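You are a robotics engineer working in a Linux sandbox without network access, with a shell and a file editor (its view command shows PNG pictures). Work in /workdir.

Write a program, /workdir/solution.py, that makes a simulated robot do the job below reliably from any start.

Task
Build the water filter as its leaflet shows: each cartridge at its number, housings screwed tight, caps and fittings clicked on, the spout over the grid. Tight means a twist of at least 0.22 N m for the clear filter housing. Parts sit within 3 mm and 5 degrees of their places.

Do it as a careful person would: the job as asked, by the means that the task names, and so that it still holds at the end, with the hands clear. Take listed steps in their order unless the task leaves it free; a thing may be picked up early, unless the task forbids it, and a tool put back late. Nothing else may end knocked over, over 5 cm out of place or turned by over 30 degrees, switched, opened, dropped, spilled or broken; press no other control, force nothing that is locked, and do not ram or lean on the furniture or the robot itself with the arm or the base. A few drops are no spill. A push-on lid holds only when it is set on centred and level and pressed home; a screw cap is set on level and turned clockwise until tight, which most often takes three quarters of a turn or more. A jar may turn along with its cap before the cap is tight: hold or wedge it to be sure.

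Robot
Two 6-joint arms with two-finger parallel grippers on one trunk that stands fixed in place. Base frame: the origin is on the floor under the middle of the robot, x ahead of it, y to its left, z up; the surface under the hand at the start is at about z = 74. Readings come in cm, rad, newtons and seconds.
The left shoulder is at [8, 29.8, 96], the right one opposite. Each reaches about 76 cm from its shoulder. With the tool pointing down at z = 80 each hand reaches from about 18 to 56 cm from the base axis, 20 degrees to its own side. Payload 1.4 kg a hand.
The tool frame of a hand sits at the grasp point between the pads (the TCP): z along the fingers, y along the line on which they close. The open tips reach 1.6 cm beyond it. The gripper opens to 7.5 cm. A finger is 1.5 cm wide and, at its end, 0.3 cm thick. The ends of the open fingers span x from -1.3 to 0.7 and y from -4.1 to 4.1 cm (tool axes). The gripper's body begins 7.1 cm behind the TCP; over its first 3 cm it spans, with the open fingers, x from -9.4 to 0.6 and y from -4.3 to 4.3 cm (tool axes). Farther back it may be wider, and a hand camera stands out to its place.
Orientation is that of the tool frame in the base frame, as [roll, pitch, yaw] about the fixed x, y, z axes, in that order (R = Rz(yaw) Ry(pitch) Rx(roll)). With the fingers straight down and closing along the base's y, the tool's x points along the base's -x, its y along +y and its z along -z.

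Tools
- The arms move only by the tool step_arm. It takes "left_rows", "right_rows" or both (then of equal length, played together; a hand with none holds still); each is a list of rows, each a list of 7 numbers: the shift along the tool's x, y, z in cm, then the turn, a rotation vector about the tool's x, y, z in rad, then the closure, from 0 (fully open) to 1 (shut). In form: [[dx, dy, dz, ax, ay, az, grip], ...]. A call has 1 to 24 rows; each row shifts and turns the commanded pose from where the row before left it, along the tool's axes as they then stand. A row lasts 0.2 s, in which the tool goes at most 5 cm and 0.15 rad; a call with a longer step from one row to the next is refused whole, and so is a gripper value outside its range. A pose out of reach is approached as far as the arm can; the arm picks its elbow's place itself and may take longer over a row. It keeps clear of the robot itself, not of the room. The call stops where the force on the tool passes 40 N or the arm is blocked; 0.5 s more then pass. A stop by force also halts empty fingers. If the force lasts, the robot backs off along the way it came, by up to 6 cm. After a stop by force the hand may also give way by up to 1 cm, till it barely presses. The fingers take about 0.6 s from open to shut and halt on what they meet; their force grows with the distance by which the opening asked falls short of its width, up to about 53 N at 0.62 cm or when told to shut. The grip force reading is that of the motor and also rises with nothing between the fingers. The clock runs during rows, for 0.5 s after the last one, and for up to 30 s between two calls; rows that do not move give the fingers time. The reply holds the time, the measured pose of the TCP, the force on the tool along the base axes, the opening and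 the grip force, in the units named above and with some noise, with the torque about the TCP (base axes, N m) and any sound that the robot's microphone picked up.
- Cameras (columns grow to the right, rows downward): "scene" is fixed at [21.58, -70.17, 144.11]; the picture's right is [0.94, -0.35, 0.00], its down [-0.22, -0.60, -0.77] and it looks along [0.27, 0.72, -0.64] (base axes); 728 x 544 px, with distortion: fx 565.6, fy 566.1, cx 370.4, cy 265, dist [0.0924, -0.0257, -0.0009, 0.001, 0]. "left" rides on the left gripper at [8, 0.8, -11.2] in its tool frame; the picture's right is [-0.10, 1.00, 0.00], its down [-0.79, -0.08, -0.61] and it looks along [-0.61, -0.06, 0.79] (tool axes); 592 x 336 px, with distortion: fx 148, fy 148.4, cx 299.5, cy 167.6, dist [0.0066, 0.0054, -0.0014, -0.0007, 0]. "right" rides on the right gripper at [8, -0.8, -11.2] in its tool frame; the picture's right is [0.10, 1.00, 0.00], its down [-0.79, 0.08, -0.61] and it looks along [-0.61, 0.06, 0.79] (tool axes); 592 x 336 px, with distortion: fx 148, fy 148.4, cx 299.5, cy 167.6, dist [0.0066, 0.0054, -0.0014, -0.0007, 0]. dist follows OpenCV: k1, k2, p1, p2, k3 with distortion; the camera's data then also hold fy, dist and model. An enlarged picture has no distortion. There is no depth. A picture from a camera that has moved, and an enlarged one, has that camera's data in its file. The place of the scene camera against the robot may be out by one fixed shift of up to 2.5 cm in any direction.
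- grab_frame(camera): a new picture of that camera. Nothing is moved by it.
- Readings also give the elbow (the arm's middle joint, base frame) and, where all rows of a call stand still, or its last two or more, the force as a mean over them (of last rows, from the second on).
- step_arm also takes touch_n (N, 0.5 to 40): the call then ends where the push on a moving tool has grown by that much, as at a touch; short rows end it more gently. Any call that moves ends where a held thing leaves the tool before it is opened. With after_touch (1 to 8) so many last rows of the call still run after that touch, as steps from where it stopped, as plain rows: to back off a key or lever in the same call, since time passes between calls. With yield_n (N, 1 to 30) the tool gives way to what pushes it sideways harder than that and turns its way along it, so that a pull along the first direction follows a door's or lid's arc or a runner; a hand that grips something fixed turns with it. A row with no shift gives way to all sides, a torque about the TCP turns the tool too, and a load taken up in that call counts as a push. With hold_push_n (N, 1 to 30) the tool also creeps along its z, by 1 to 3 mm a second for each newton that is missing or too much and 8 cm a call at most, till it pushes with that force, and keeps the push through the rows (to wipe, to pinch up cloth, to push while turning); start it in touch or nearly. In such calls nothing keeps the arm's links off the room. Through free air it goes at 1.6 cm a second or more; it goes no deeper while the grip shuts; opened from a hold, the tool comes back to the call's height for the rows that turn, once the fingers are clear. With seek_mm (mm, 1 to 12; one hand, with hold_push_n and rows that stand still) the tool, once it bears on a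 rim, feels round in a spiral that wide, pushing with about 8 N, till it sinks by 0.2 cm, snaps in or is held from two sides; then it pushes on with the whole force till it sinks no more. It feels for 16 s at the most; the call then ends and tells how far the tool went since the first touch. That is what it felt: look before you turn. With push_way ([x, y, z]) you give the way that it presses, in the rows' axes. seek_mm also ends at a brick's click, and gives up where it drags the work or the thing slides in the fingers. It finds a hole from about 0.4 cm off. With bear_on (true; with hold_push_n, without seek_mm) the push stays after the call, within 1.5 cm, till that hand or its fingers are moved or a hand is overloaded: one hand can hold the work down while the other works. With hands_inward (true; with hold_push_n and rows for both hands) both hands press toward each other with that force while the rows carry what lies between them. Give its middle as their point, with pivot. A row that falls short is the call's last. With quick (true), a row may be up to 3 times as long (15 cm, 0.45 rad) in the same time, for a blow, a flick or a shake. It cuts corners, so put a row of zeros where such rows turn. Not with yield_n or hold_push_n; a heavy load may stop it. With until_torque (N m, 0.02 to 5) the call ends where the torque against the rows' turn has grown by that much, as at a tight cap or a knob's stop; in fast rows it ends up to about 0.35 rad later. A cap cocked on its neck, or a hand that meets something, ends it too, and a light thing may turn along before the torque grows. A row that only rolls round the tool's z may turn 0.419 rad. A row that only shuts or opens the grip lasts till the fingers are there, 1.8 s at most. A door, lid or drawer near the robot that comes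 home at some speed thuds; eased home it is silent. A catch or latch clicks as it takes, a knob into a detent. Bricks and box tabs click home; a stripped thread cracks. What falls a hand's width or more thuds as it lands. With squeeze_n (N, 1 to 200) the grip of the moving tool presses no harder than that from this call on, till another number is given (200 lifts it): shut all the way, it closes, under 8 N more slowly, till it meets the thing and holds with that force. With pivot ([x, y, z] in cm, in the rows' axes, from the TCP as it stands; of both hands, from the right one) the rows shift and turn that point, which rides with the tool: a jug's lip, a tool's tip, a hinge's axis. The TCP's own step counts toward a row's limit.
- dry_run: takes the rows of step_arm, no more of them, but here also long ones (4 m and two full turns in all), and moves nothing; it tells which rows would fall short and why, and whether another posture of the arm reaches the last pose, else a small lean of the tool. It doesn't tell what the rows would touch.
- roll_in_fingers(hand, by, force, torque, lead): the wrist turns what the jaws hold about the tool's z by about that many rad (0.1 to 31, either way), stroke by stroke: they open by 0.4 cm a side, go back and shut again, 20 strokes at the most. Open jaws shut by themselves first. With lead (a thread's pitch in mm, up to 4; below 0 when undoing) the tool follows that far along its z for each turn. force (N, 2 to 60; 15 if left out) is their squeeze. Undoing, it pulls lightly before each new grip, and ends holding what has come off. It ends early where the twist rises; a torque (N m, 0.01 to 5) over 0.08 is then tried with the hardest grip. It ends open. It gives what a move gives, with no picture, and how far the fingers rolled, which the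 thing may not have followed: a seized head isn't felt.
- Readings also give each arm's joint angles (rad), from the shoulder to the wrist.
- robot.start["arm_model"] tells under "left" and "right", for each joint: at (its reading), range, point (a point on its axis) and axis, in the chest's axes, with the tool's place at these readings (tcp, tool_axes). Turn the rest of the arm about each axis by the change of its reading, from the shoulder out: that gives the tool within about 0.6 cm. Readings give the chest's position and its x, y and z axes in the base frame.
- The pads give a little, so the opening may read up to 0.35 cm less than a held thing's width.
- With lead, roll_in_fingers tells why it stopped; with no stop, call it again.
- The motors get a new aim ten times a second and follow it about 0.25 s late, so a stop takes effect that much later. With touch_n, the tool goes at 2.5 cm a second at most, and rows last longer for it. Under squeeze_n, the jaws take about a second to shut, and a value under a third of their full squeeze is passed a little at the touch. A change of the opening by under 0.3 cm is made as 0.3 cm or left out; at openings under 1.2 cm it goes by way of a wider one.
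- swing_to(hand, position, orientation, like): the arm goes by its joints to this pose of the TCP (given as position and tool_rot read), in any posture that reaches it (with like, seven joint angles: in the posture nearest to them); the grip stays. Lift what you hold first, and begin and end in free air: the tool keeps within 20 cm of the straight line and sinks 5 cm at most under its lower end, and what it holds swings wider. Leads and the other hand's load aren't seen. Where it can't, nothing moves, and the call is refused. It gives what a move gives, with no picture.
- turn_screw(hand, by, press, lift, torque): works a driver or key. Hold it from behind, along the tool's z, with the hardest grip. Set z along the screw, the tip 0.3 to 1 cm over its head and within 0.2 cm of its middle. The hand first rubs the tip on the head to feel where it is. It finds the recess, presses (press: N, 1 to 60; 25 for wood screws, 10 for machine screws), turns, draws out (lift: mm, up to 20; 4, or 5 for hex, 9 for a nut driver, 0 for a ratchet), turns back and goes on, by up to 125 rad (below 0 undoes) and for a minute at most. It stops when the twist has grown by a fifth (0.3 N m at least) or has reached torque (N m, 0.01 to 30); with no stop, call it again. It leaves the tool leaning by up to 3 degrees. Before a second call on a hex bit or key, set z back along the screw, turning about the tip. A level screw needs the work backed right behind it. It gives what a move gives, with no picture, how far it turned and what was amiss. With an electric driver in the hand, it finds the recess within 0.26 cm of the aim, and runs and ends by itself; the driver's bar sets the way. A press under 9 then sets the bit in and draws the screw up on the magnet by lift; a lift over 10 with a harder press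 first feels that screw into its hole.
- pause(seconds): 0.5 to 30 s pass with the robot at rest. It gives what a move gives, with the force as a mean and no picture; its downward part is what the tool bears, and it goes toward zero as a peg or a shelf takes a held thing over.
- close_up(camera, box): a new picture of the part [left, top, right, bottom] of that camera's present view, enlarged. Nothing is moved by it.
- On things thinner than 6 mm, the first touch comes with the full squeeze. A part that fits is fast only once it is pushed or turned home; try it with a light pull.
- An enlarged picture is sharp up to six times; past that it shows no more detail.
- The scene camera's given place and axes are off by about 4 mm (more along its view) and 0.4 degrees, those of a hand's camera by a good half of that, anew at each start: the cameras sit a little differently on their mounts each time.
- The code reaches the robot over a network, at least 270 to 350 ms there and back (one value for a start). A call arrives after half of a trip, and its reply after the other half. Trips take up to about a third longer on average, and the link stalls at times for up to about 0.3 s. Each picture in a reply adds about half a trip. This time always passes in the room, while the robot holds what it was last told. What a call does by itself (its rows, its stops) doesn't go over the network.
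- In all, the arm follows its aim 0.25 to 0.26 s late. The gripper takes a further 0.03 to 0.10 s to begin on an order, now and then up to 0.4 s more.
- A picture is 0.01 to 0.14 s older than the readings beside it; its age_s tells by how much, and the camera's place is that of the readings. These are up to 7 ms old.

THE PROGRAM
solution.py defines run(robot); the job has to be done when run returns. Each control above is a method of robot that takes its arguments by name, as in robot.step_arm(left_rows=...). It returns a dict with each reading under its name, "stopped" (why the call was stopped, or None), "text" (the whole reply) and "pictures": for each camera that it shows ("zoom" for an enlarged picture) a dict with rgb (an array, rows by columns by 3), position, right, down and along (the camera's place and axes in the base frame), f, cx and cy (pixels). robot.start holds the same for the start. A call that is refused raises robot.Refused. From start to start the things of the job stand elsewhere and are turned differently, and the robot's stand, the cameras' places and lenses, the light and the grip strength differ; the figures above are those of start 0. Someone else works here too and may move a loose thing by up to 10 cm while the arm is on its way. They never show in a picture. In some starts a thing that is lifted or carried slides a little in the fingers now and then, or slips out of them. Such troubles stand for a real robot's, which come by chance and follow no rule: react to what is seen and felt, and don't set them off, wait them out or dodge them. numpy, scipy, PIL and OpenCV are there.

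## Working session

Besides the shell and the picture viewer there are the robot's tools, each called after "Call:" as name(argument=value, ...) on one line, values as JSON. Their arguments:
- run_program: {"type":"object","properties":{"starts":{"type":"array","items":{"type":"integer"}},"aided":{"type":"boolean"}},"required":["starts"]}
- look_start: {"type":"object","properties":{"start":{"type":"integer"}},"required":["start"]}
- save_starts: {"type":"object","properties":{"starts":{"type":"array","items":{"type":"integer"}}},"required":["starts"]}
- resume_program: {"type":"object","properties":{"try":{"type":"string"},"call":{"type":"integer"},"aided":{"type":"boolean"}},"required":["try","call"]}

Start 0 reads:
time_s: 0.0
left_position: [29.18, 26.54, 102.0]
left_tool_rot: [-3.131, 0.006, 3.135]
left_ft_force: [-0.5, 0.4, -0.7]
left_ft_torque: [0.0, -0.03, -0.02]
left_gripper_width: 7.5
left_finger_force: 0.1
left_joint angles: [0.12, 0.026, 0.0, 1.639, 1.47, 1.56, 0.112]
left_elbow: [8.7, 29.69, 122.41]
right_position: [27.3, -2.51, 99.89]
right_tool_rot: [3.138, 0.007, -3.129]
right_ft_force: [-0.6, -0.8, 0.7]
right_ft_torque: [-0.03, 0.04, 0.05]
right_gripper_width: 7.5
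right_finger_force: 0.1
right_joint angles: [0.82, 0.41, 0.0, 1.253, 1.471, 1.573, 0.808]
right_elbow: [14.5, -20.81, 120.19]
chest position: [0.01, -0.01, 95.99]
chest axes: [[1.0, 0.0004, 0.0], [-0.0004, 1.0, 0.0], [0.0, 0.0, 1.0]]
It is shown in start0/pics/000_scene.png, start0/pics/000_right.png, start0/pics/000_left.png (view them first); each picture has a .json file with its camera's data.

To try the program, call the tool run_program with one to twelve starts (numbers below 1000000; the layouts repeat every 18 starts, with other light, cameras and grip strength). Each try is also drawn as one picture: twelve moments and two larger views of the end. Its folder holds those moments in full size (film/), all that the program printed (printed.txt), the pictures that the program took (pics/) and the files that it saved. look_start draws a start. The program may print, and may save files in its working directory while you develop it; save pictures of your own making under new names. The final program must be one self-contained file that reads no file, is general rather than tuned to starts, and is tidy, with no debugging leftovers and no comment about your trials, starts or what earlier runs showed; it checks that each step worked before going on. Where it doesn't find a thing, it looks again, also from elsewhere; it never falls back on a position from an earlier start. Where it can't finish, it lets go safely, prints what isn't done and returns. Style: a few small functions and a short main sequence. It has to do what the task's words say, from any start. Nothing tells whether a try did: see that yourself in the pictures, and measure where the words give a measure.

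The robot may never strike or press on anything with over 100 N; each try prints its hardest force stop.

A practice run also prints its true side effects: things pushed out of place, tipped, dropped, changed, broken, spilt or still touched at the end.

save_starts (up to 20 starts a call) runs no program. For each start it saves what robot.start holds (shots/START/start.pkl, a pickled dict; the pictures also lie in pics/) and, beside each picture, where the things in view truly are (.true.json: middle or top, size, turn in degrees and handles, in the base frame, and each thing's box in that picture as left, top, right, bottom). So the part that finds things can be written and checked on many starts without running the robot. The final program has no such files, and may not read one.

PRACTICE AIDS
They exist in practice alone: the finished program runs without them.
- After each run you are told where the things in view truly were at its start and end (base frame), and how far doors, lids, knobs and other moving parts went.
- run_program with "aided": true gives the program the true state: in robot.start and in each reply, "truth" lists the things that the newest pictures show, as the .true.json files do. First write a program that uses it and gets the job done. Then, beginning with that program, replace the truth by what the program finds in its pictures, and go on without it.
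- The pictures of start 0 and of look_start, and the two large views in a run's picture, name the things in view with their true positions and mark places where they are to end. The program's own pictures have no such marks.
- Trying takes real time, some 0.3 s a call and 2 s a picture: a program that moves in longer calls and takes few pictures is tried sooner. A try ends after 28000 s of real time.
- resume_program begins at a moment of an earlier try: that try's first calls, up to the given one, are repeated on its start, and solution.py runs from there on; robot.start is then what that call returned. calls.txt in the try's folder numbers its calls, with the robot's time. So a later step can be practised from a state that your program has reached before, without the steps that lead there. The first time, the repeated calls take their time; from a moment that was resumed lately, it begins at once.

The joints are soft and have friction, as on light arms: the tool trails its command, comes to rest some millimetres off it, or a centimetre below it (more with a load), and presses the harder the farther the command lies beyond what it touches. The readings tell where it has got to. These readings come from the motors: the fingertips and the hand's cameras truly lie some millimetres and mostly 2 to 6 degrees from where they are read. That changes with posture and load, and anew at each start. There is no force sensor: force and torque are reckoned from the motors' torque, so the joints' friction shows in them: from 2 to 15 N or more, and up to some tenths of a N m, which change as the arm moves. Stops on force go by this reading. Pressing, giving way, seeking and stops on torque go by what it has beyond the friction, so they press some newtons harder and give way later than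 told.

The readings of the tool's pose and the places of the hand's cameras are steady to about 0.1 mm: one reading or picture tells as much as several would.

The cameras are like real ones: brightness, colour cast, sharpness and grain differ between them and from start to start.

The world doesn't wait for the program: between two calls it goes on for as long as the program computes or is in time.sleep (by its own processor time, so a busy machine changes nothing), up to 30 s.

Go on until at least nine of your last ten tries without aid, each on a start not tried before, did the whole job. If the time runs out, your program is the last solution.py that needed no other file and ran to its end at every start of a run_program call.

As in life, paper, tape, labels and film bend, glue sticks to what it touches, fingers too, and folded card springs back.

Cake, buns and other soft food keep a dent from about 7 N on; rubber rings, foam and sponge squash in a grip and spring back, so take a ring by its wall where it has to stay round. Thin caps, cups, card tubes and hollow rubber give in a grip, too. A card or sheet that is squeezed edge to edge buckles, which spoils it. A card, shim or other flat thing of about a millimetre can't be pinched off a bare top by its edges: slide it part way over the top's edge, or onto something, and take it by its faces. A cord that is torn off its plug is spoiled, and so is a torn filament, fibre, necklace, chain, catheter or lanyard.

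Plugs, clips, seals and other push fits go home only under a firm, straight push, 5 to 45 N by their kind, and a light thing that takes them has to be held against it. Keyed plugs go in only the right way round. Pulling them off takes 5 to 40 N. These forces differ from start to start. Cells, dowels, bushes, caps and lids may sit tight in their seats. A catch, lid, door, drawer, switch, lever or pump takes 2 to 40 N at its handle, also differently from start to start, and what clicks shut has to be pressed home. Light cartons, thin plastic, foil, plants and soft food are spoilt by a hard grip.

```bash
cd /workdir; ls -laR . | head -50; cat start0/pics/*.json; nproc; free -g; python3 -c "import numpy, scipy, cv2, PIL; print(numpy.__version__, scipy.__version__, cv2.__version__, PIL.__version__)"; pip list 2>/dev/null
```

```text
.:
total 16
drwxr-xr-x  4 agent agent 4096 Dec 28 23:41 .
drwxr-xr-x 22 root  root  4096 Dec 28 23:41 ..
drwxr-xr-x  2 agent agent 4096 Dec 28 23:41 pics
drwxr-xr-x  3 agent agent 4096 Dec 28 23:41 start0

./pics:
total 8
drwxr-xr-x 2 agent agent 4096 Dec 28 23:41 .
drwxr-xr-x 4 agent agent 4096 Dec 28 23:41 ..

./start0:
total 12
drwxr-xr-x 3 agent agent 4096 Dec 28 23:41 .
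drwxr-xr-x 4 agent agent 4096 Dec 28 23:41 ..
drwxr-xr-x 2 agent agent 4096 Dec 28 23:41 pics

./start0/pics:
total 1264
drwxr-xr-x 2 agent agent   4096 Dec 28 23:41 .
drwxr-xr-x 3 agent agent   4096 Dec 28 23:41 ..
-rw-r--r-- 1 agent agent    275 Jan  1  1970 000_left.json
-rw-r--r-- 1 agent agent 321263 Jan  1  1970 000_left.png
-rw-r--r-- 1 agent agent    274 Jan  1  1970 000_right.json
-rw-r--r-- 1 agent agent 338435 Jan  1  1970 000_right.png
-rw-r--r-- 1 agent agent    275 Jan  1  1970 000_scene.json
-rw-r--r-- 1 agent agent 608484 Jan  1  1970 000_scene.png
{"position": [21.12, 27.52, 113.19], "right": [0.107, 0.9942, -0.0102], "down": [0.783, -0.0779, 0.6173], "along": [0.6129, -0.0741, -0.7867], "f": 148.0, "cx": 299.5, "cy": 167.6, "fy": 148.4, "dist": [0.0066, 0.0054, -0.0014, -0.0007, 0], "model": "radial", "age_s": 0.016}{"position": [19.28, -3.42, 110.98], "right": [-0.108, 0.9942, 0.0033], "down": [0.7821, 0.0829, 0.6176], "along": [0.6138, 0.0693, -0.7865], "f": 148.0, "cx": 299.5, "cy": 167.6, "fy": 148.4, "dist": [0.0066, 0.0054, -0.0014, -0.0007, 0], "model": "radial", "age_s": 0.017}{"position": [21.58, -70.17, 144.11], "right": [0.9367, -0.3502, 0.0], "down": [-0.2248, -0.6011, -0.7669], "along": [0.2686, 0.7184, -0.6417], "f": 565.6, "cx": 370.4, "cy": 265.0, "fy": 566.1, "dist": [0.0924, -0.0257, -0.0009, 0.001, 0], "model": "radial", "age_s": 0.041}2
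               total        used        free      shared  buff/cache   available
Mem:               3           0           3           0           0           3
Swap:              0           0           0
2.3.5 1.16.1 4.12.0 12.3.0
```

View /workdir/start0/pics/000_scene.png

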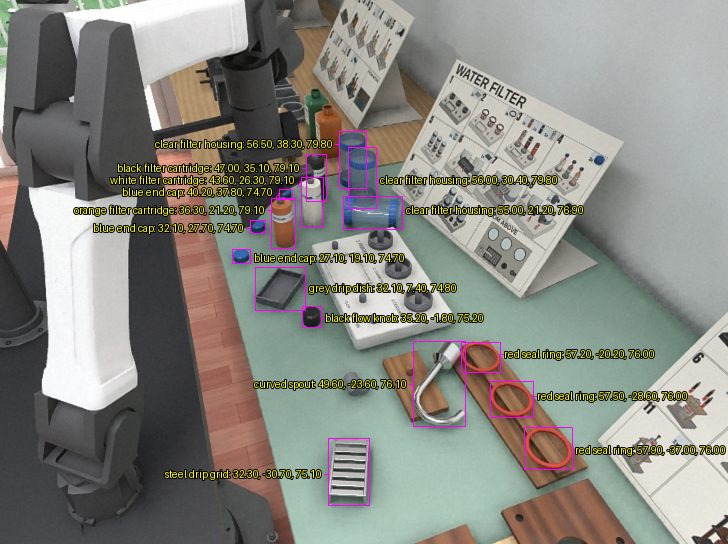

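View /workdir/start0/pics/000_right.png

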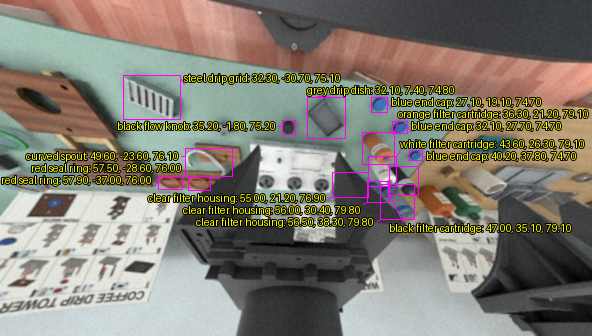

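View /workdir/start0/pics/000_left.png

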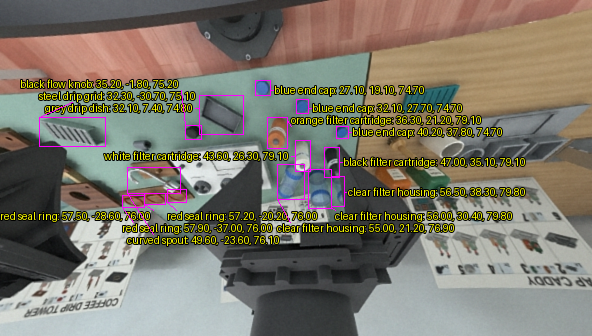

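Call:
save_starts(starts=[0,1,2,3,4,5,6,7,8,9,10,11,12,13,14,15,16,17])

```text
shots/0: start.pkl, pics/000_scene.true.json, pics/000_right.true.json, pics/000_left.true.json
shots/1: start.pkl, pics/000_scene.true.json, pics/000_right.true.json, pics/000_left.true.json
shots/2: start.pkl, pics/000_scene.true.json, pics/000_right.true.json, pics/000_left.true.json
shots/3: start.pkl, pics/000_scene.true.json, pics/000_right.true.json, pics/000_left.true.json
shots/4: start.pkl, pics/000_scene.true.json, pics/000_right.true.json, pics/000_left.true.json
shots/5: start.pkl, pics/000_scene.true.json, pics/000_right.true.json, pics/000_left.true.json
shots/6: start.pkl, pics/000_scene.true.json, pics/000_right.true.json, pics/000_left.true.json
shots/7: start.pkl, pics/000_scene.true.json, pics/000_right.true.json, pics/000_left.true.json
shots/8: start.pkl, pics/000_scene.true.json, pics/000_right.true.json, pics/000_left.true.json
shots/9: start.pkl, pics/000_scene.true.json, pics/000_right.true.json, pics/000_left.true.json
shots/10: start.pkl, pics/000_scene.true.json, pics/000_right.true.json, pics/000_left.true.json
shots/11: start.pkl, pics/000_scene.true.json, pics/000_right.true.json, pics/000_left.true.json
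shots/12: start.pkl, pics/000_scene.true.json, pics/000_right.true.json, pics/000_left.true.json
shots/13: start.pkl, pics/000_scene.true.json, pics/000_right.true.json, pics/000_left.true.json
shots/14: start.pkl, pics/000_scene.true.json, pics/000_right.true.json, pics/000_left.true.json
shots/15: start.pkl, pics/000_scene.true.json, pics/000_right.true.json, pics/000_left.true.json
shots/16: start.pkl, pics/000_scene.true.json, pics/000_right.true.json, pics/000_left.true.json
shots/17: start.pkl, pics/000_scene.true.json, pics/000_right.true.json, pics/000_left.true.json
```

```bash
cd /workdir; cat > solution.py <<'E'
import numpy as np
def run(robot):
    print({k:(v if k not in('pictures',) else list(v)) for k,v in robot.start.items()})
    print([m for m in dir(robot) if not m.startswith('_')])
    for box in ([400,50,630,300],[430,55,550,165],[510,90,630,200],[400,110,520,220],[470,160,600,270],[450,200,580,300],[300,220,460,350],[370,330,500,440],[220,120,420,280],[220,240,340,330],[450,330,600,490],[310,420,400,520]):
        r=robot.close_up(camera='scene',box=box)
        print(r['text'])
        print({k:(v if k!='rgb' else v.shape) for k,v in r['pictures']['zoom'].items()})
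E
```

```text
(no output)
```

Call:
run_program(starts=[0], aided=true)

```text
start 0: the program ran to its end; ended at 6 s after 12 calls; force stops 0; side effects: none; picture: runs/002_start0/film.png
truly, at the start (base frame, cm): red seal ring middle [57.2, -20.2, 76.0], turned -87.0 degrees; white filter cartridge middle [43.6, 26.3, 79.1], turned 63.0 degrees; red seal ring middle [57.5, -28.6, 76.0], turned -87.0 degrees; black filter cartridge middle [47.0, 35.1, 79.1], turned 24.0 degrees; red seal ring middle [57.9, -37.0, 76.0], turned -87.0 degrees; orange filter cartridge middle [36.3, 21.2, 79.1], turned -160.0 degrees; grey drip dish middle [32.1, 7.4, 74.8], turned -131.0 degrees; steel drip grid middle [32.3, -30.7, 75.1], turned -113.0 degrees; blue end cap middle [32.1, 27.7, 74.7], turned -169.0 degrees; clear filter housing middle [55.0, 21.2, 76.9], turned 89.0 degrees; blue end cap middle [27.1, 19.1, 74.7], turned 35.0 degrees; clear filter housing middle [56.0, 30.4, 79.8], turned -76.0 degrees; blue end cap middle [40.2, 37.8, 74.7], turned -174.0 degrees; clear filter housing middle [56.5, 38.3, 79.8], turned -90.0 degrees; curved spout middle [49.6, -23.6, 76.1], turned -57.0 degrees; black flow knob middle [35.2, -1.8, 75.2], turned -105.0 degrees
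truly, at the end (base frame, cm): red seal ring middle [57.2, -20.2, 76.0], turned -87.0 degrees; white filter cartridge middle [43.6, 26.3, 79.1], turned 63.0 degrees; red seal ring middle [57.5, -28.6, 76.0], turned -87.0 degrees; black filter cartridge middle [47.0, 35.1, 79.1], turned 24.0 degrees; red seal ring middle [57.9, -37.0, 76.0], turned -87.0 degrees; orange filter cartridge middle [36.3, 21.2, 79.1], turned -160.0 degrees; grey drip dish middle [32.1, 7.4, 74.8], turned -131.0 degrees; steel drip grid middle [32.3, -30.7, 75.1], turned -113.0 degrees; blue end cap middle [32.1, 27.7, 74.7], turned -169.0 degrees; clear filter housing middle [55.0, 21.2, 76.9], turned 89.0 degrees; blue end cap middle [27.1, 19.1, 74.7], turned 35.0 degrees; clear filter housing middle [56.0, 30.4, 79.8], turned -76.0 degrees; blue end cap middle [40.2, 37.8, 74.7], turned -174.0 degrees; clear filter housing middle [56.5, 38.3, 79.8], turned -90.0 degrees; curved spout middle [49.6, -23.6, 76.1], turned -57.0 degrees; black flow knob middle [35.2, -1.8, 75.2], turned -105.0 degrees
2814.0, 'cx': -78.2, 'cy': 764.5, 'age_s': 0.038, 'rgb': (543, 728, 3)}
4.97 times; it has an f, cx and cy of its own
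{'position': array([ 21.58, -70.17, 144.11]), 'right': array([ 0.9367, -0.3502,  0.    ]), 'down': array([-0.2248, -0.6011, -0.7669]), 'along': array([ 0.2686,  0.7184, -0.6417]), 'f': 2811.8, 'cx': -444.1, 'cy': 517.8, 'age_s': 0.044, 'rgb': (543, 728, 3)}
5.45 times; it has an f, cx and cy of its own
{'position': array([ 21.58, -70.17, 144.11]), 'right': array([ 0.9367, -0.3502,  0.    ]), 'down': array([-0.2248, -0.6011, -0.7669]), 'along': array([ 0.2686,  0.7184, -0.6417]), 'f': 3083.2, 'cx': -416.2, 'cy': 352.6, 'age_s': 0.016, 'rgb': (543, 728, 3)}
4.19 times; it has an f, cx and cy of its own
{'position': array([ 21.58, -70.17, 144.11]), 'right': array([ 0.9367, -0.3502,  0.    ]), 'down': array([-0.2248, -0.6011, -0.7669]), 'along': array([ 0.2686,  0.7184, -0.6417]), 'f': 2367.1, 'cx': 324.1, 'cy': 187.8, 'age_s': 0.031, 'rgb': (543, 728, 3)}
4.98 times; it has an f, cx and cy of its own
{'position': array([ 21.58, -70.17, 144.11]), 'right': array([ 0.9367, -0.3502,  0.    ]), 'down': array([-0.2248, -0.6011, -0.7669]), 'along': array([ 0.2686,  0.7184, -0.6417]), 'f': 2818.1, 'cx': 44.2, 'cy': -322.0, 'age_s': 0.014, 'rgb': (543, 728, 3)}
3.42 times; it has an f, cx and cy of its own
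{'position': array([ 21.58, -70.17, 144.11]), 'right': array([ 0.9367, -0.3502,  0.    ]), 'down': array([-0.2248, -0.6011, -0.7669]), 'along': array([ 0.2686,  0.7184, -0.6417]), 'f': 1932.7, 'cx': 534.7, 'cy': 491.4, 'age_s': 0.029, 'rgb': (543, 728, 3)}
6.04 times; it has an f, cx and cy of its own
{'position': array([ 21.58, -70.17, 144.11]), 'right': array([ 0.9367, -0.3502,  0.    ]), 'down': array([-0.2248, -0.6011, -0.7669]), 'along': array([ 0.2686,  0.7184, -0.6417]), 'f': 3418.7, 'cx': 907.7, 'cy': 150.8, 'age_s': 0.025, 'rgb': (543, 728, 3)}
3.45 times; it has an f, cx and cy of its own
{'position': array([ 21.58, -70.17, 144.11]), 'right': array([ 0.9367, -0.3502,  0.    ]), 'down': array([-0.2248, -0.6011, -0.7669]), 'along': array([ 0.2686,  0.7184, -0.6417]), 'f': 1948.5, 'cx': -160.2, 'cy': -220.7, 'age_s': 0.04, 'rgb': (543, 728, 3)}
5.60 times; it has an f, cx and cy of its own
{'position': array([ 21.58, -70.17, 144.11]), 'right': array([ 0.9367, -0.3502,  0.    ]), 'down': array([-0.2248, -0.6011, -0.7669]), 'along': array([ 0.2686,  0.7184, -0.6417]), 'f': 3168.0, 'cx': 449.6, 'cy': -861.8, 'age_s': 0.022, 'rgb': (543, 728, 3)}
```

```bash
cd /workdir; ls -R runs | head -70; head -c 7000 runs/002_start0/printed.txt; cat runs/002_start0/calls.txt; cat shots/0/pics/000_scene.true.json
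```

```text
runs:
002_start0

runs/002_start0:
calls.txt
film
film.png
pics
printed.txt
solution.py

runs/002_start0/film:
00_0s.png
01_0s.png
02_0s.png
03_5s.png
04_5s.png
05_5s.png
06_5s.png
07_5s.png
08_5s.png
09_6s.png
10_6s.png
11_6s.png

runs/002_start0/pics:
000_left.json
000_left.png
000_right.json
000_right.png
000_scene.json
000_scene.png
001_zoom.json
001_zoom.png
002_zoom.json
002_zoom.png
003_zoom.json
003_zoom.png
004_zoom.json
004_zoom.png
005_zoom.json
005_zoom.png
006_zoom.json
006_zoom.png
007_zoom.json
007_zoom.png
008_zoom.json
008_zoom.png
009_zoom.json
009_zoom.png
010_zoom.json
010_zoom.png
011_zoom.json
011_zoom.png
012_zoom.json
012_zoom.png
{'stopped': None, 'text': 'time_s: 0.0\nleft_position: [29.18, 26.54, 102.0]\nleft_tool_rot: [-3.131, 0.006, 3.135]\nleft_ft_force: [-0.5, 0.4, -0.7]\nleft_ft_torque: [0.0, -0.03, -0.02]\nleft_gripper_width: 7.5\nleft_finger_force: 0.1\nleft_joint angles: [0.12, 0.026, 0.0, 1.639, 1.47, 1.56, 0.112]\nleft_elbow: [8.7, 29.69, 122.41]\nright_position: [27.3, -2.51, 99.89]\nright_tool_rot: [3.138, 0.007, -3.129]\nright_ft_force: [-0.6, -0.8, 0.7]\nright_ft_torque: [-0.03, 0.04, 0.05]\nright_gripper_width: 7.5\nright_finger_force: 0.1\nright_joint angles: [0.82, 0.41, 0.0, 1.253, 1.471, 1.573, 0.808]\nright_elbow: [14.5, -20.81, 120.19]\nchest position: [0.01, -0.01, 95.99]\nchest axes: [[1.0, 0.0004, 0.0], [-0.0004, 1.0, 0.0], [0.0, 0.0, 1.0]]', 'time_s': 0.0, 'left_position': [29.18, 26.54, 102.0], 'left_tool_rot': [-3.131, 0.006, 3.135], 'left_ft_force': [-0.5, 0.4, -0.7], 'left_ft_torque': [0.0, -0.03, -0.02], 'left_gripper_width': 7.5, 'left_finger_force': 0.1, 'left_joint angles': [0.12, 0.026, 0.0, 1.639, 1.47, 1.56, 0.112], 'left_elbow': [8.7, 29.69, 122.41], 'right_position': [27.3, -2.51, 99.89], 'right_tool_rot':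 [3.138, 0.007, -3.129], 'right_ft_force': [-0.6, -0.8, 0.7], 'right_ft_torque': [-0.03, 0.04, 0.05], 'right_gripper_width': 7.5, 'right_finger_force': 0.1, 'right_joint angles': [0.82, 0.41, 0.0, 1.253, 1.471, 1.573, 0.808], 'right_elbow': [14.5, -20.81, 120.19], 'chest position': [0.01, -0.01, 95.99], 'chest axes': [[1.0, 0.0004, 0.0], [-0.0004, 1.0, 0.0], [0.0, 0.0, 1.0]], 'truth': [{'name': 'red seal ring', 'centre': [57.2, -20.2, 76.0], 'size': [5.9, 5.9, 0.5], 'yaw': -87.0, 'tilt': 0, 'foot_top_z': [75.8, 76.3]}, {'name': 'white filter cartridge', 'centre': [43.6, 26.3, 79.1], 'size': [3.8, 3.7, 10.3], 'yaw': 63.0, 'tilt': 0, 'foot_top_z': [74.0, 84.3]}, {'name': 'red seal ring', 'centre': [57.5, -28.6, 76.0], 'size': [5.9, 5.9, 0.5], 'yaw': -87.0, 'tilt': 0, 'foot_top_z': [75.8, 76.3]}, {'name': 'black filter cartridge', 'centre': [47.0, 35.1, 79.1], 'size': [3.8, 3.7, 10.3], 'yaw': 24.0, 'tilt': 0, 'foot_top_z': [74.0, 84.3]}, {'name': 'red seal ring', 'centre': [57.9, -37.0, 76.0], 'size': [5.9, 5.9, 0.5], 'yaw': -87.0, 'tilt': 0, 'foot_top_z': [75.8, 76.3]}, {'name': 'orange filter cartridge', 'centre': [36.3, 21.2, 79.1], 'size': [3.8, 3.7, 10.3], 'yaw': -160.0, 'tilt': 0, 'foot_top_z': [74.0, 84.3]}, {'name': 'grey drip dish', 'centre': [32.1, 7.4, 74.8], 'size': [8.5, 5.5, 1.6], 'yaw': -131.0, 'tilt': 0, 'foot_top_z': [74.0, 75.6]}, {'name': 'steel drip grid', 'centre': [32.3, -30.7, 75.1], 'size': [7.7, 4.7, 2.3], 'yaw': -113.0, 'tilt': 0, 'foot_top_z': [74.0, 76.3]}, {'name': 'blue end cap', 'centre': [32.1, 27.7, 74.7], 'size': [3.0, 2.9, 1.4], 'yaw': -169.0, 'tilt': 0, 'foot_top_z': [74.0, 75.4]}, {'name': 'clear filter housing', 'centre': [55.0, 21.2, 76.9], 'size': [5.8, 5.8, 11.6], 'yaw': 89.0, 'tilt': 90, 'foot_top_z': [74.0, 79.8]}, {'name': 'blue end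 cap', 'centre': [27.1, 19.1, 74.7], 'size': [3.0, 2.9, 1.4], 'yaw': 35.0, 'tilt': 0, 'foot_top_z': [74.0, 75.4]}, {'name': 'clear filter housing', 'centre': [56.0, 30.4, 79.8], 'size': [5.8, 5.8, 11.6], 'yaw': -76.0, 'tilt': 0, 'foot_top_z': [74.0, 85.6]}, {'name': 'blue end cap', 'centre': [40.2, 37.8, 74.7], 'size': [3.0, 2.9, 1.4], 'yaw': -174.0, 'tilt': 0, 'foot_top_z': [74.0, 75.4]}, {'name': 'clear filter housing', 'centre': [56.5, 38.3, 79.8], 'size': [5.8, 5.8, 11.6], 'yaw': -90.0, 'tilt': 0, 'foot_top_z': [74.0, 85.6]}, {'name': 'curved spout', 'centre': [49.6, -23.6, 76.1], 'size': [9.2, 3.3, 13.1], 'yaw': -57.0, 'tilt': 94, 'foot_top_z': [73.8, 78.4]}, {'name': 'black flow knob', 'centre': [35.2, -1.8, 75.2], 'size': [3.0, 2.9, 2.4], 'yaw': -105.0, 'tilt': 0, 'foot_top_z': [74.0, 76.4]}], 'pictures': ['scene', 'right', 'left'], 'arm_model': {'left': {'at': [0.1199, 0.02653, 0.0, 1.63869, 1.46957, 1.56067, 0.11205], 'range': [[-2.58309, 3.01942], [-1.53589, 2.05949], [0.0, 0.0], [0.03491, 3.05433], [-1.53589, 1.53589], [0.03491, 3.10669], [-2.05949, 2.05949]], 'point': [[6.0, 30.0, -4.09], [7.99, 29.76, 0.0], [7.99, 29.76, 0.0], [8.68, 29.67, 26.39], [33.46, 26.69, 30.05], [37.43, 26.21, 22.68], [33.53, 26.65, 19.12]], 'axis': [[0.0, 0.0, -1.0], [0.1196, 0.9928, 0.0], [0.0, 0.0, 0.0], [0.1196, 0.9928, 0.0], [0.1196, 0.9928, 0.0], [0.9928, -0.1196, 0.0069], [-0.0056, 0.0108, 0.9999]], 'slides': [False, False, False, False, False, False, False], 'tcp': [29.2, 26.54, 6.0], 'tool_axes': [[-1.0, 0.0079, -0.0057], [0.0079, 0.9999, -0.0108], [0.0056, -0.0108, -0.9999]]}, 'right': {'at': [0.82083, 0.40998, 0.0, 1.2528, 1.47131, 1.57289, 0.80896], 'range': [[-2.58309, 3.01942], [-1.53589, 2.05949], [0.0, 0.0], [0.03491, 3.05433], [-1.53589, 1.53589], [0.03491, 3.10669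], [-2.05949, 2.05949]], 'point': [[6.0, -30.0, -4.09], [7.36, -28.53, 0.0], [7.36, -28.53, 0.0], [14.53, -20.84, 24.21], [31.54, -2.58, 27.94], [34.27, 0.35, 20.57], [31.6, -2.53, 17.01]], 'axis': [[0.0, 0.0, 1.0], [-0.7317, 0.6816, 0.0], [0.0, 0.0, 0.0], [-0.7317, 0.6816, 0.0], [-0.7317, 0.6816, 0.0], [-0.6816, -0.7317, -0.0076], [0.0067, 0.0042, -1.0]], 'slides': [False, False, False, False, False, False, False], 'tcp': [27.29, -2.53, 3.88], 'tool_axes': [[-0.9999, -0.0119, -0.0067], [-0.012, 0.9999, 0.0041], [0.0067, 0.0042, -1.0]]}}}
['Refused', 'start']
2.20 times; it has an f, cx and cy of its own
{'position': array([ 21.58, -70.17, 144.11]), 'right': array([ 0.9367, -0.3502,  0.    ]), 'down': array([-0.2248, -0.6011, -0.7669]), 'along': array([ 0.2686,  0.7184, -0.6417]), 'f': 1243.6, 'cx': 51.9, 'cy': 465.8, 'age_s': 0.042, 'rgb': (543, 728, 3)}
5.01 times; it has an f, cx and cy of its own
{'position': array([ 21.58, -70.17, 144.11]), 'right': array([ 0.9367, -0.3502,  0.    ]), 'down': array([-0.2248, -0.6011, -0.7669]), 'along': array([ 0.2686,  0.7184, -0.6417]), 'f': 2834.9, 'cx': -227.7, 'cy': 1036.9, 'age_s': 0.037, 'rgb': (543, 728, 3)}
4.99 times; it has an f, cx and cy of its own
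{'position': array([ 21.58, -70.17, 144.11]), 'right': array([ 0.9367, -0.3502,  0.    ]), 'down': array([-0.2248, -0.6011, -0.7669]), 'along': array([ 0.2686,  0.7184, -0.6417]), 'f': 2824.4, 'cx': -614.8, 'cy': 860.1, 'age_s': 0.043, 'rgb': (543, 728, 3)}
4.98 times; it has an f, cx and cy of its own
{'position': array([ 21.58, -70.17, 144.11]), 'right': array([ 0.9367, -0.3502,  0.    ]), 'down': array([-0.2248, -0.6011, -0.7669]), 'along': array([ 0.2686,  0.7184, -0.6417]), 'f': 2814.0, 'cx': -78.2, 'cy': 764.5, 'age_s': 0.038, 'rgb': (543, 728, 3)}
4.97 times; it has an f, cx and cy of its own
{'position': array([ 21.58, -70.17, 144.11]), 'right': array([ 0.9367, -0.3502,  0.    ]), 'down': array([-0.2248, -0.6011, -0.7669]), 'along': array([ 0.2686,  0.7184, -0.6417]), 'f': 2811.8, 'cx': -444.1, 'cy': 517.8, 'age_s': 0.044, 'rgb': (543, 728, 3)}
5.45 times; it has an f, cx and cy of its own
{'position': array([ 21.58, -70.17, 144.11]), 'right': array([ 0.9367, -0.3502,  0.    ]), 'down': array([-0.2248, -0.6011, -0.7661 0.2 s close_up
2 0.7 s close_up
3 1.1 s close_up
4 1.6 s close_up
5 2.1 s close_up
6 2.5 s close_up
7 3.0 s close_up
8 3.5 s close_up
9 4.0 s close_up
10 4.4 s close_up
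11 4.9 s close_up
12 5.4 s close_up
{"time_s": 0.0, "things": [{"name": "red seal ring", "centre": [57.2, -20.2, 76.0], "size": [5.9, 5.9, 0.5], "yaw": -87.0, "tilt": 0, "foot_top_z": [75.8, 76.3], "box": [461, 342, 500, 372]}, {"name": "white filter cartridge", "centre": [43.6, 26.3, 79.1], "size": [3.8, 3.7, 10.3], "yaw": 63.0, "tilt": 0, "foot_top_z": [74.0, 84.3], "box": [301, 177, 323, 227]}, {"name": "red seal ring", "centre": [57.5, -28.6, 76.0], "size": [5.9, 5.9, 0.5], "yaw": -87.0, "tilt": 0, "foot_top_z": [75.8, 76.3], "box": [490, 381, 533, 417]}, {"name": "black filter cartridge", "centre": [47.0, 35.1, 79.1], "size": [3.8, 3.7, 10.3], "yaw": 24.0, "tilt": 0, "foot_top_z": [74.0, 84.3], "box": [306, 154, 326, 201]}, {"name": "red seal ring", "centre": [57.9, -37.0, 76.0], "size": [5.9, 5.9, 0.5], "yaw": -87.0, "tilt": 0, "foot_top_z": [75.8, 76.3], "box": [524, 427, 572, 469]}, {"name": "orange filter cartridge", "centre": [36.3, 21.2, 79.1], "size": [3.8, 3.7, 10.3], "yaw": -160.0, "tilt": 0, "foot_top_z": [74.0, 84.3], "box": [271, 198, 295, 248]}, {"name": "grey drip dish", "centre": [32.1, 7.4, 74.8], "size": [8.5, 5.5, 1.6], "yaw": -131.0, "tilt": 0, "foot_top_z": [74.0, 75.6], "box": [255, 267, 305, 310]}, {"name": "steel drip grid", "centre": [32.3, -30.7, 75.1], "size": [7.7, 4.7, 2.3], "yaw": -113.0, "tilt": 0, "foot_top_z": [74.0, 76.3], "box": [328, 438, 369, 505]}, {"name": "blue end cap", "centre": [32.1, 27.7, 74.7], "size": [3.0, 2.9, 1.4], "yaw": -169.0, "tilt": 0, "foot_top_z": [74.0, 75.4], "box": [250, 220, 265, 233]}, {"name": "clear filter housing", "centre": [55.0, 21.2, 76.9], "size": [5.8, 5.8, 11.6], "yaw": 89.0, "tilt": 90, "foot_top_z": [74.0, 79.8], "box": [343, 196, 402, 229]}, {"name": "blue end cap", "centre": [27.1, 19.1, 74.7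], "size": [3.0, 2.9, 1.4], "yaw": 35.0, "tilt": 0, "foot_top_z": [74.0, 75.4], "box": [232, 249, 250, 263]}, {"name": "clear filter housing", "centre": [56.0, 30.4, 79.8], "size": [5.8, 5.8, 11.6], "yaw": -76.0, "tilt": 0, "foot_top_z": [74.0, 85.6], "box": [348, 147, 376, 208]}, {"name": "blue end cap", "centre": [40.2, 37.8, 74.7], "size": [3.0, 2.9, 1.4], "yaw": -174.0, "tilt": 0, "foot_top_z": [74.0, 75.4], "box": [279, 189, 292, 199]}, {"name": "clear filter housing", "centre": [56.5, 38.3, 79.8], "size": [5.8, 5.8, 11.6], "yaw": -90.0, "tilt": 0, "foot_top_z": [74.0, 85.6], "box": [339, 131, 366, 188]}, {"name": "curved spout", "centre": [49.6, -23.6, 76.1], "size": [9.2, 3.3, 13.1], "yaw": -57.0, "tilt": 94, "foot_top_z": [73.8, 78.4], "box": [413, 341, 465, 426]}, {"name": "black flow knob", "centre": [35.2, -1.8, 75.2], "size": [3.0, 2.9, 2.4], "yaw": -105.0, "tilt": 0, "foot_top_z": [74.0, 76.4], "box": [302, 306, 321, 327]}]}
```

View /workdir/runs/002_start0/pics/001_zoom.png

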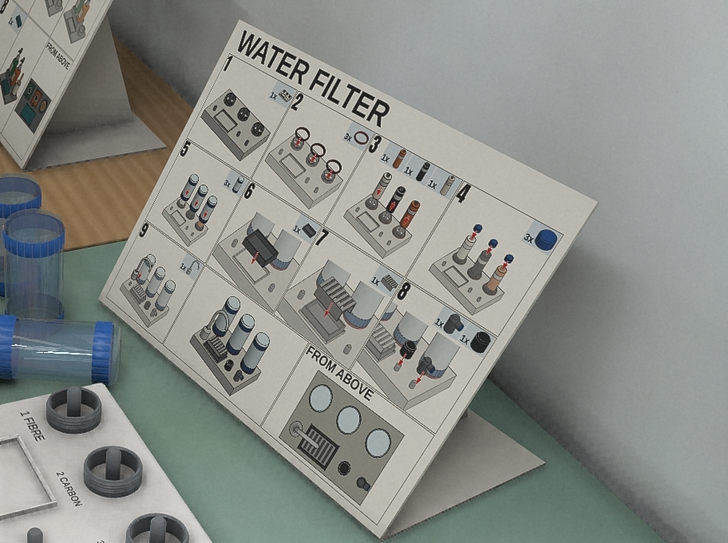

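View /workdir/runs/002_start0/pics/002_zoom.png

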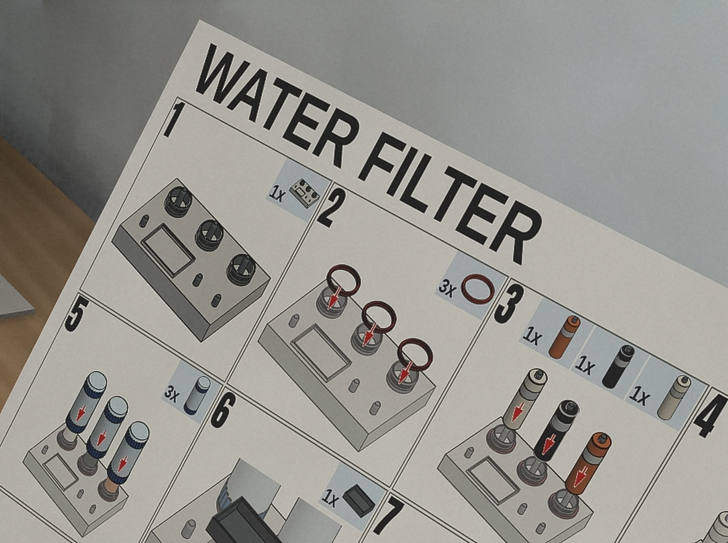

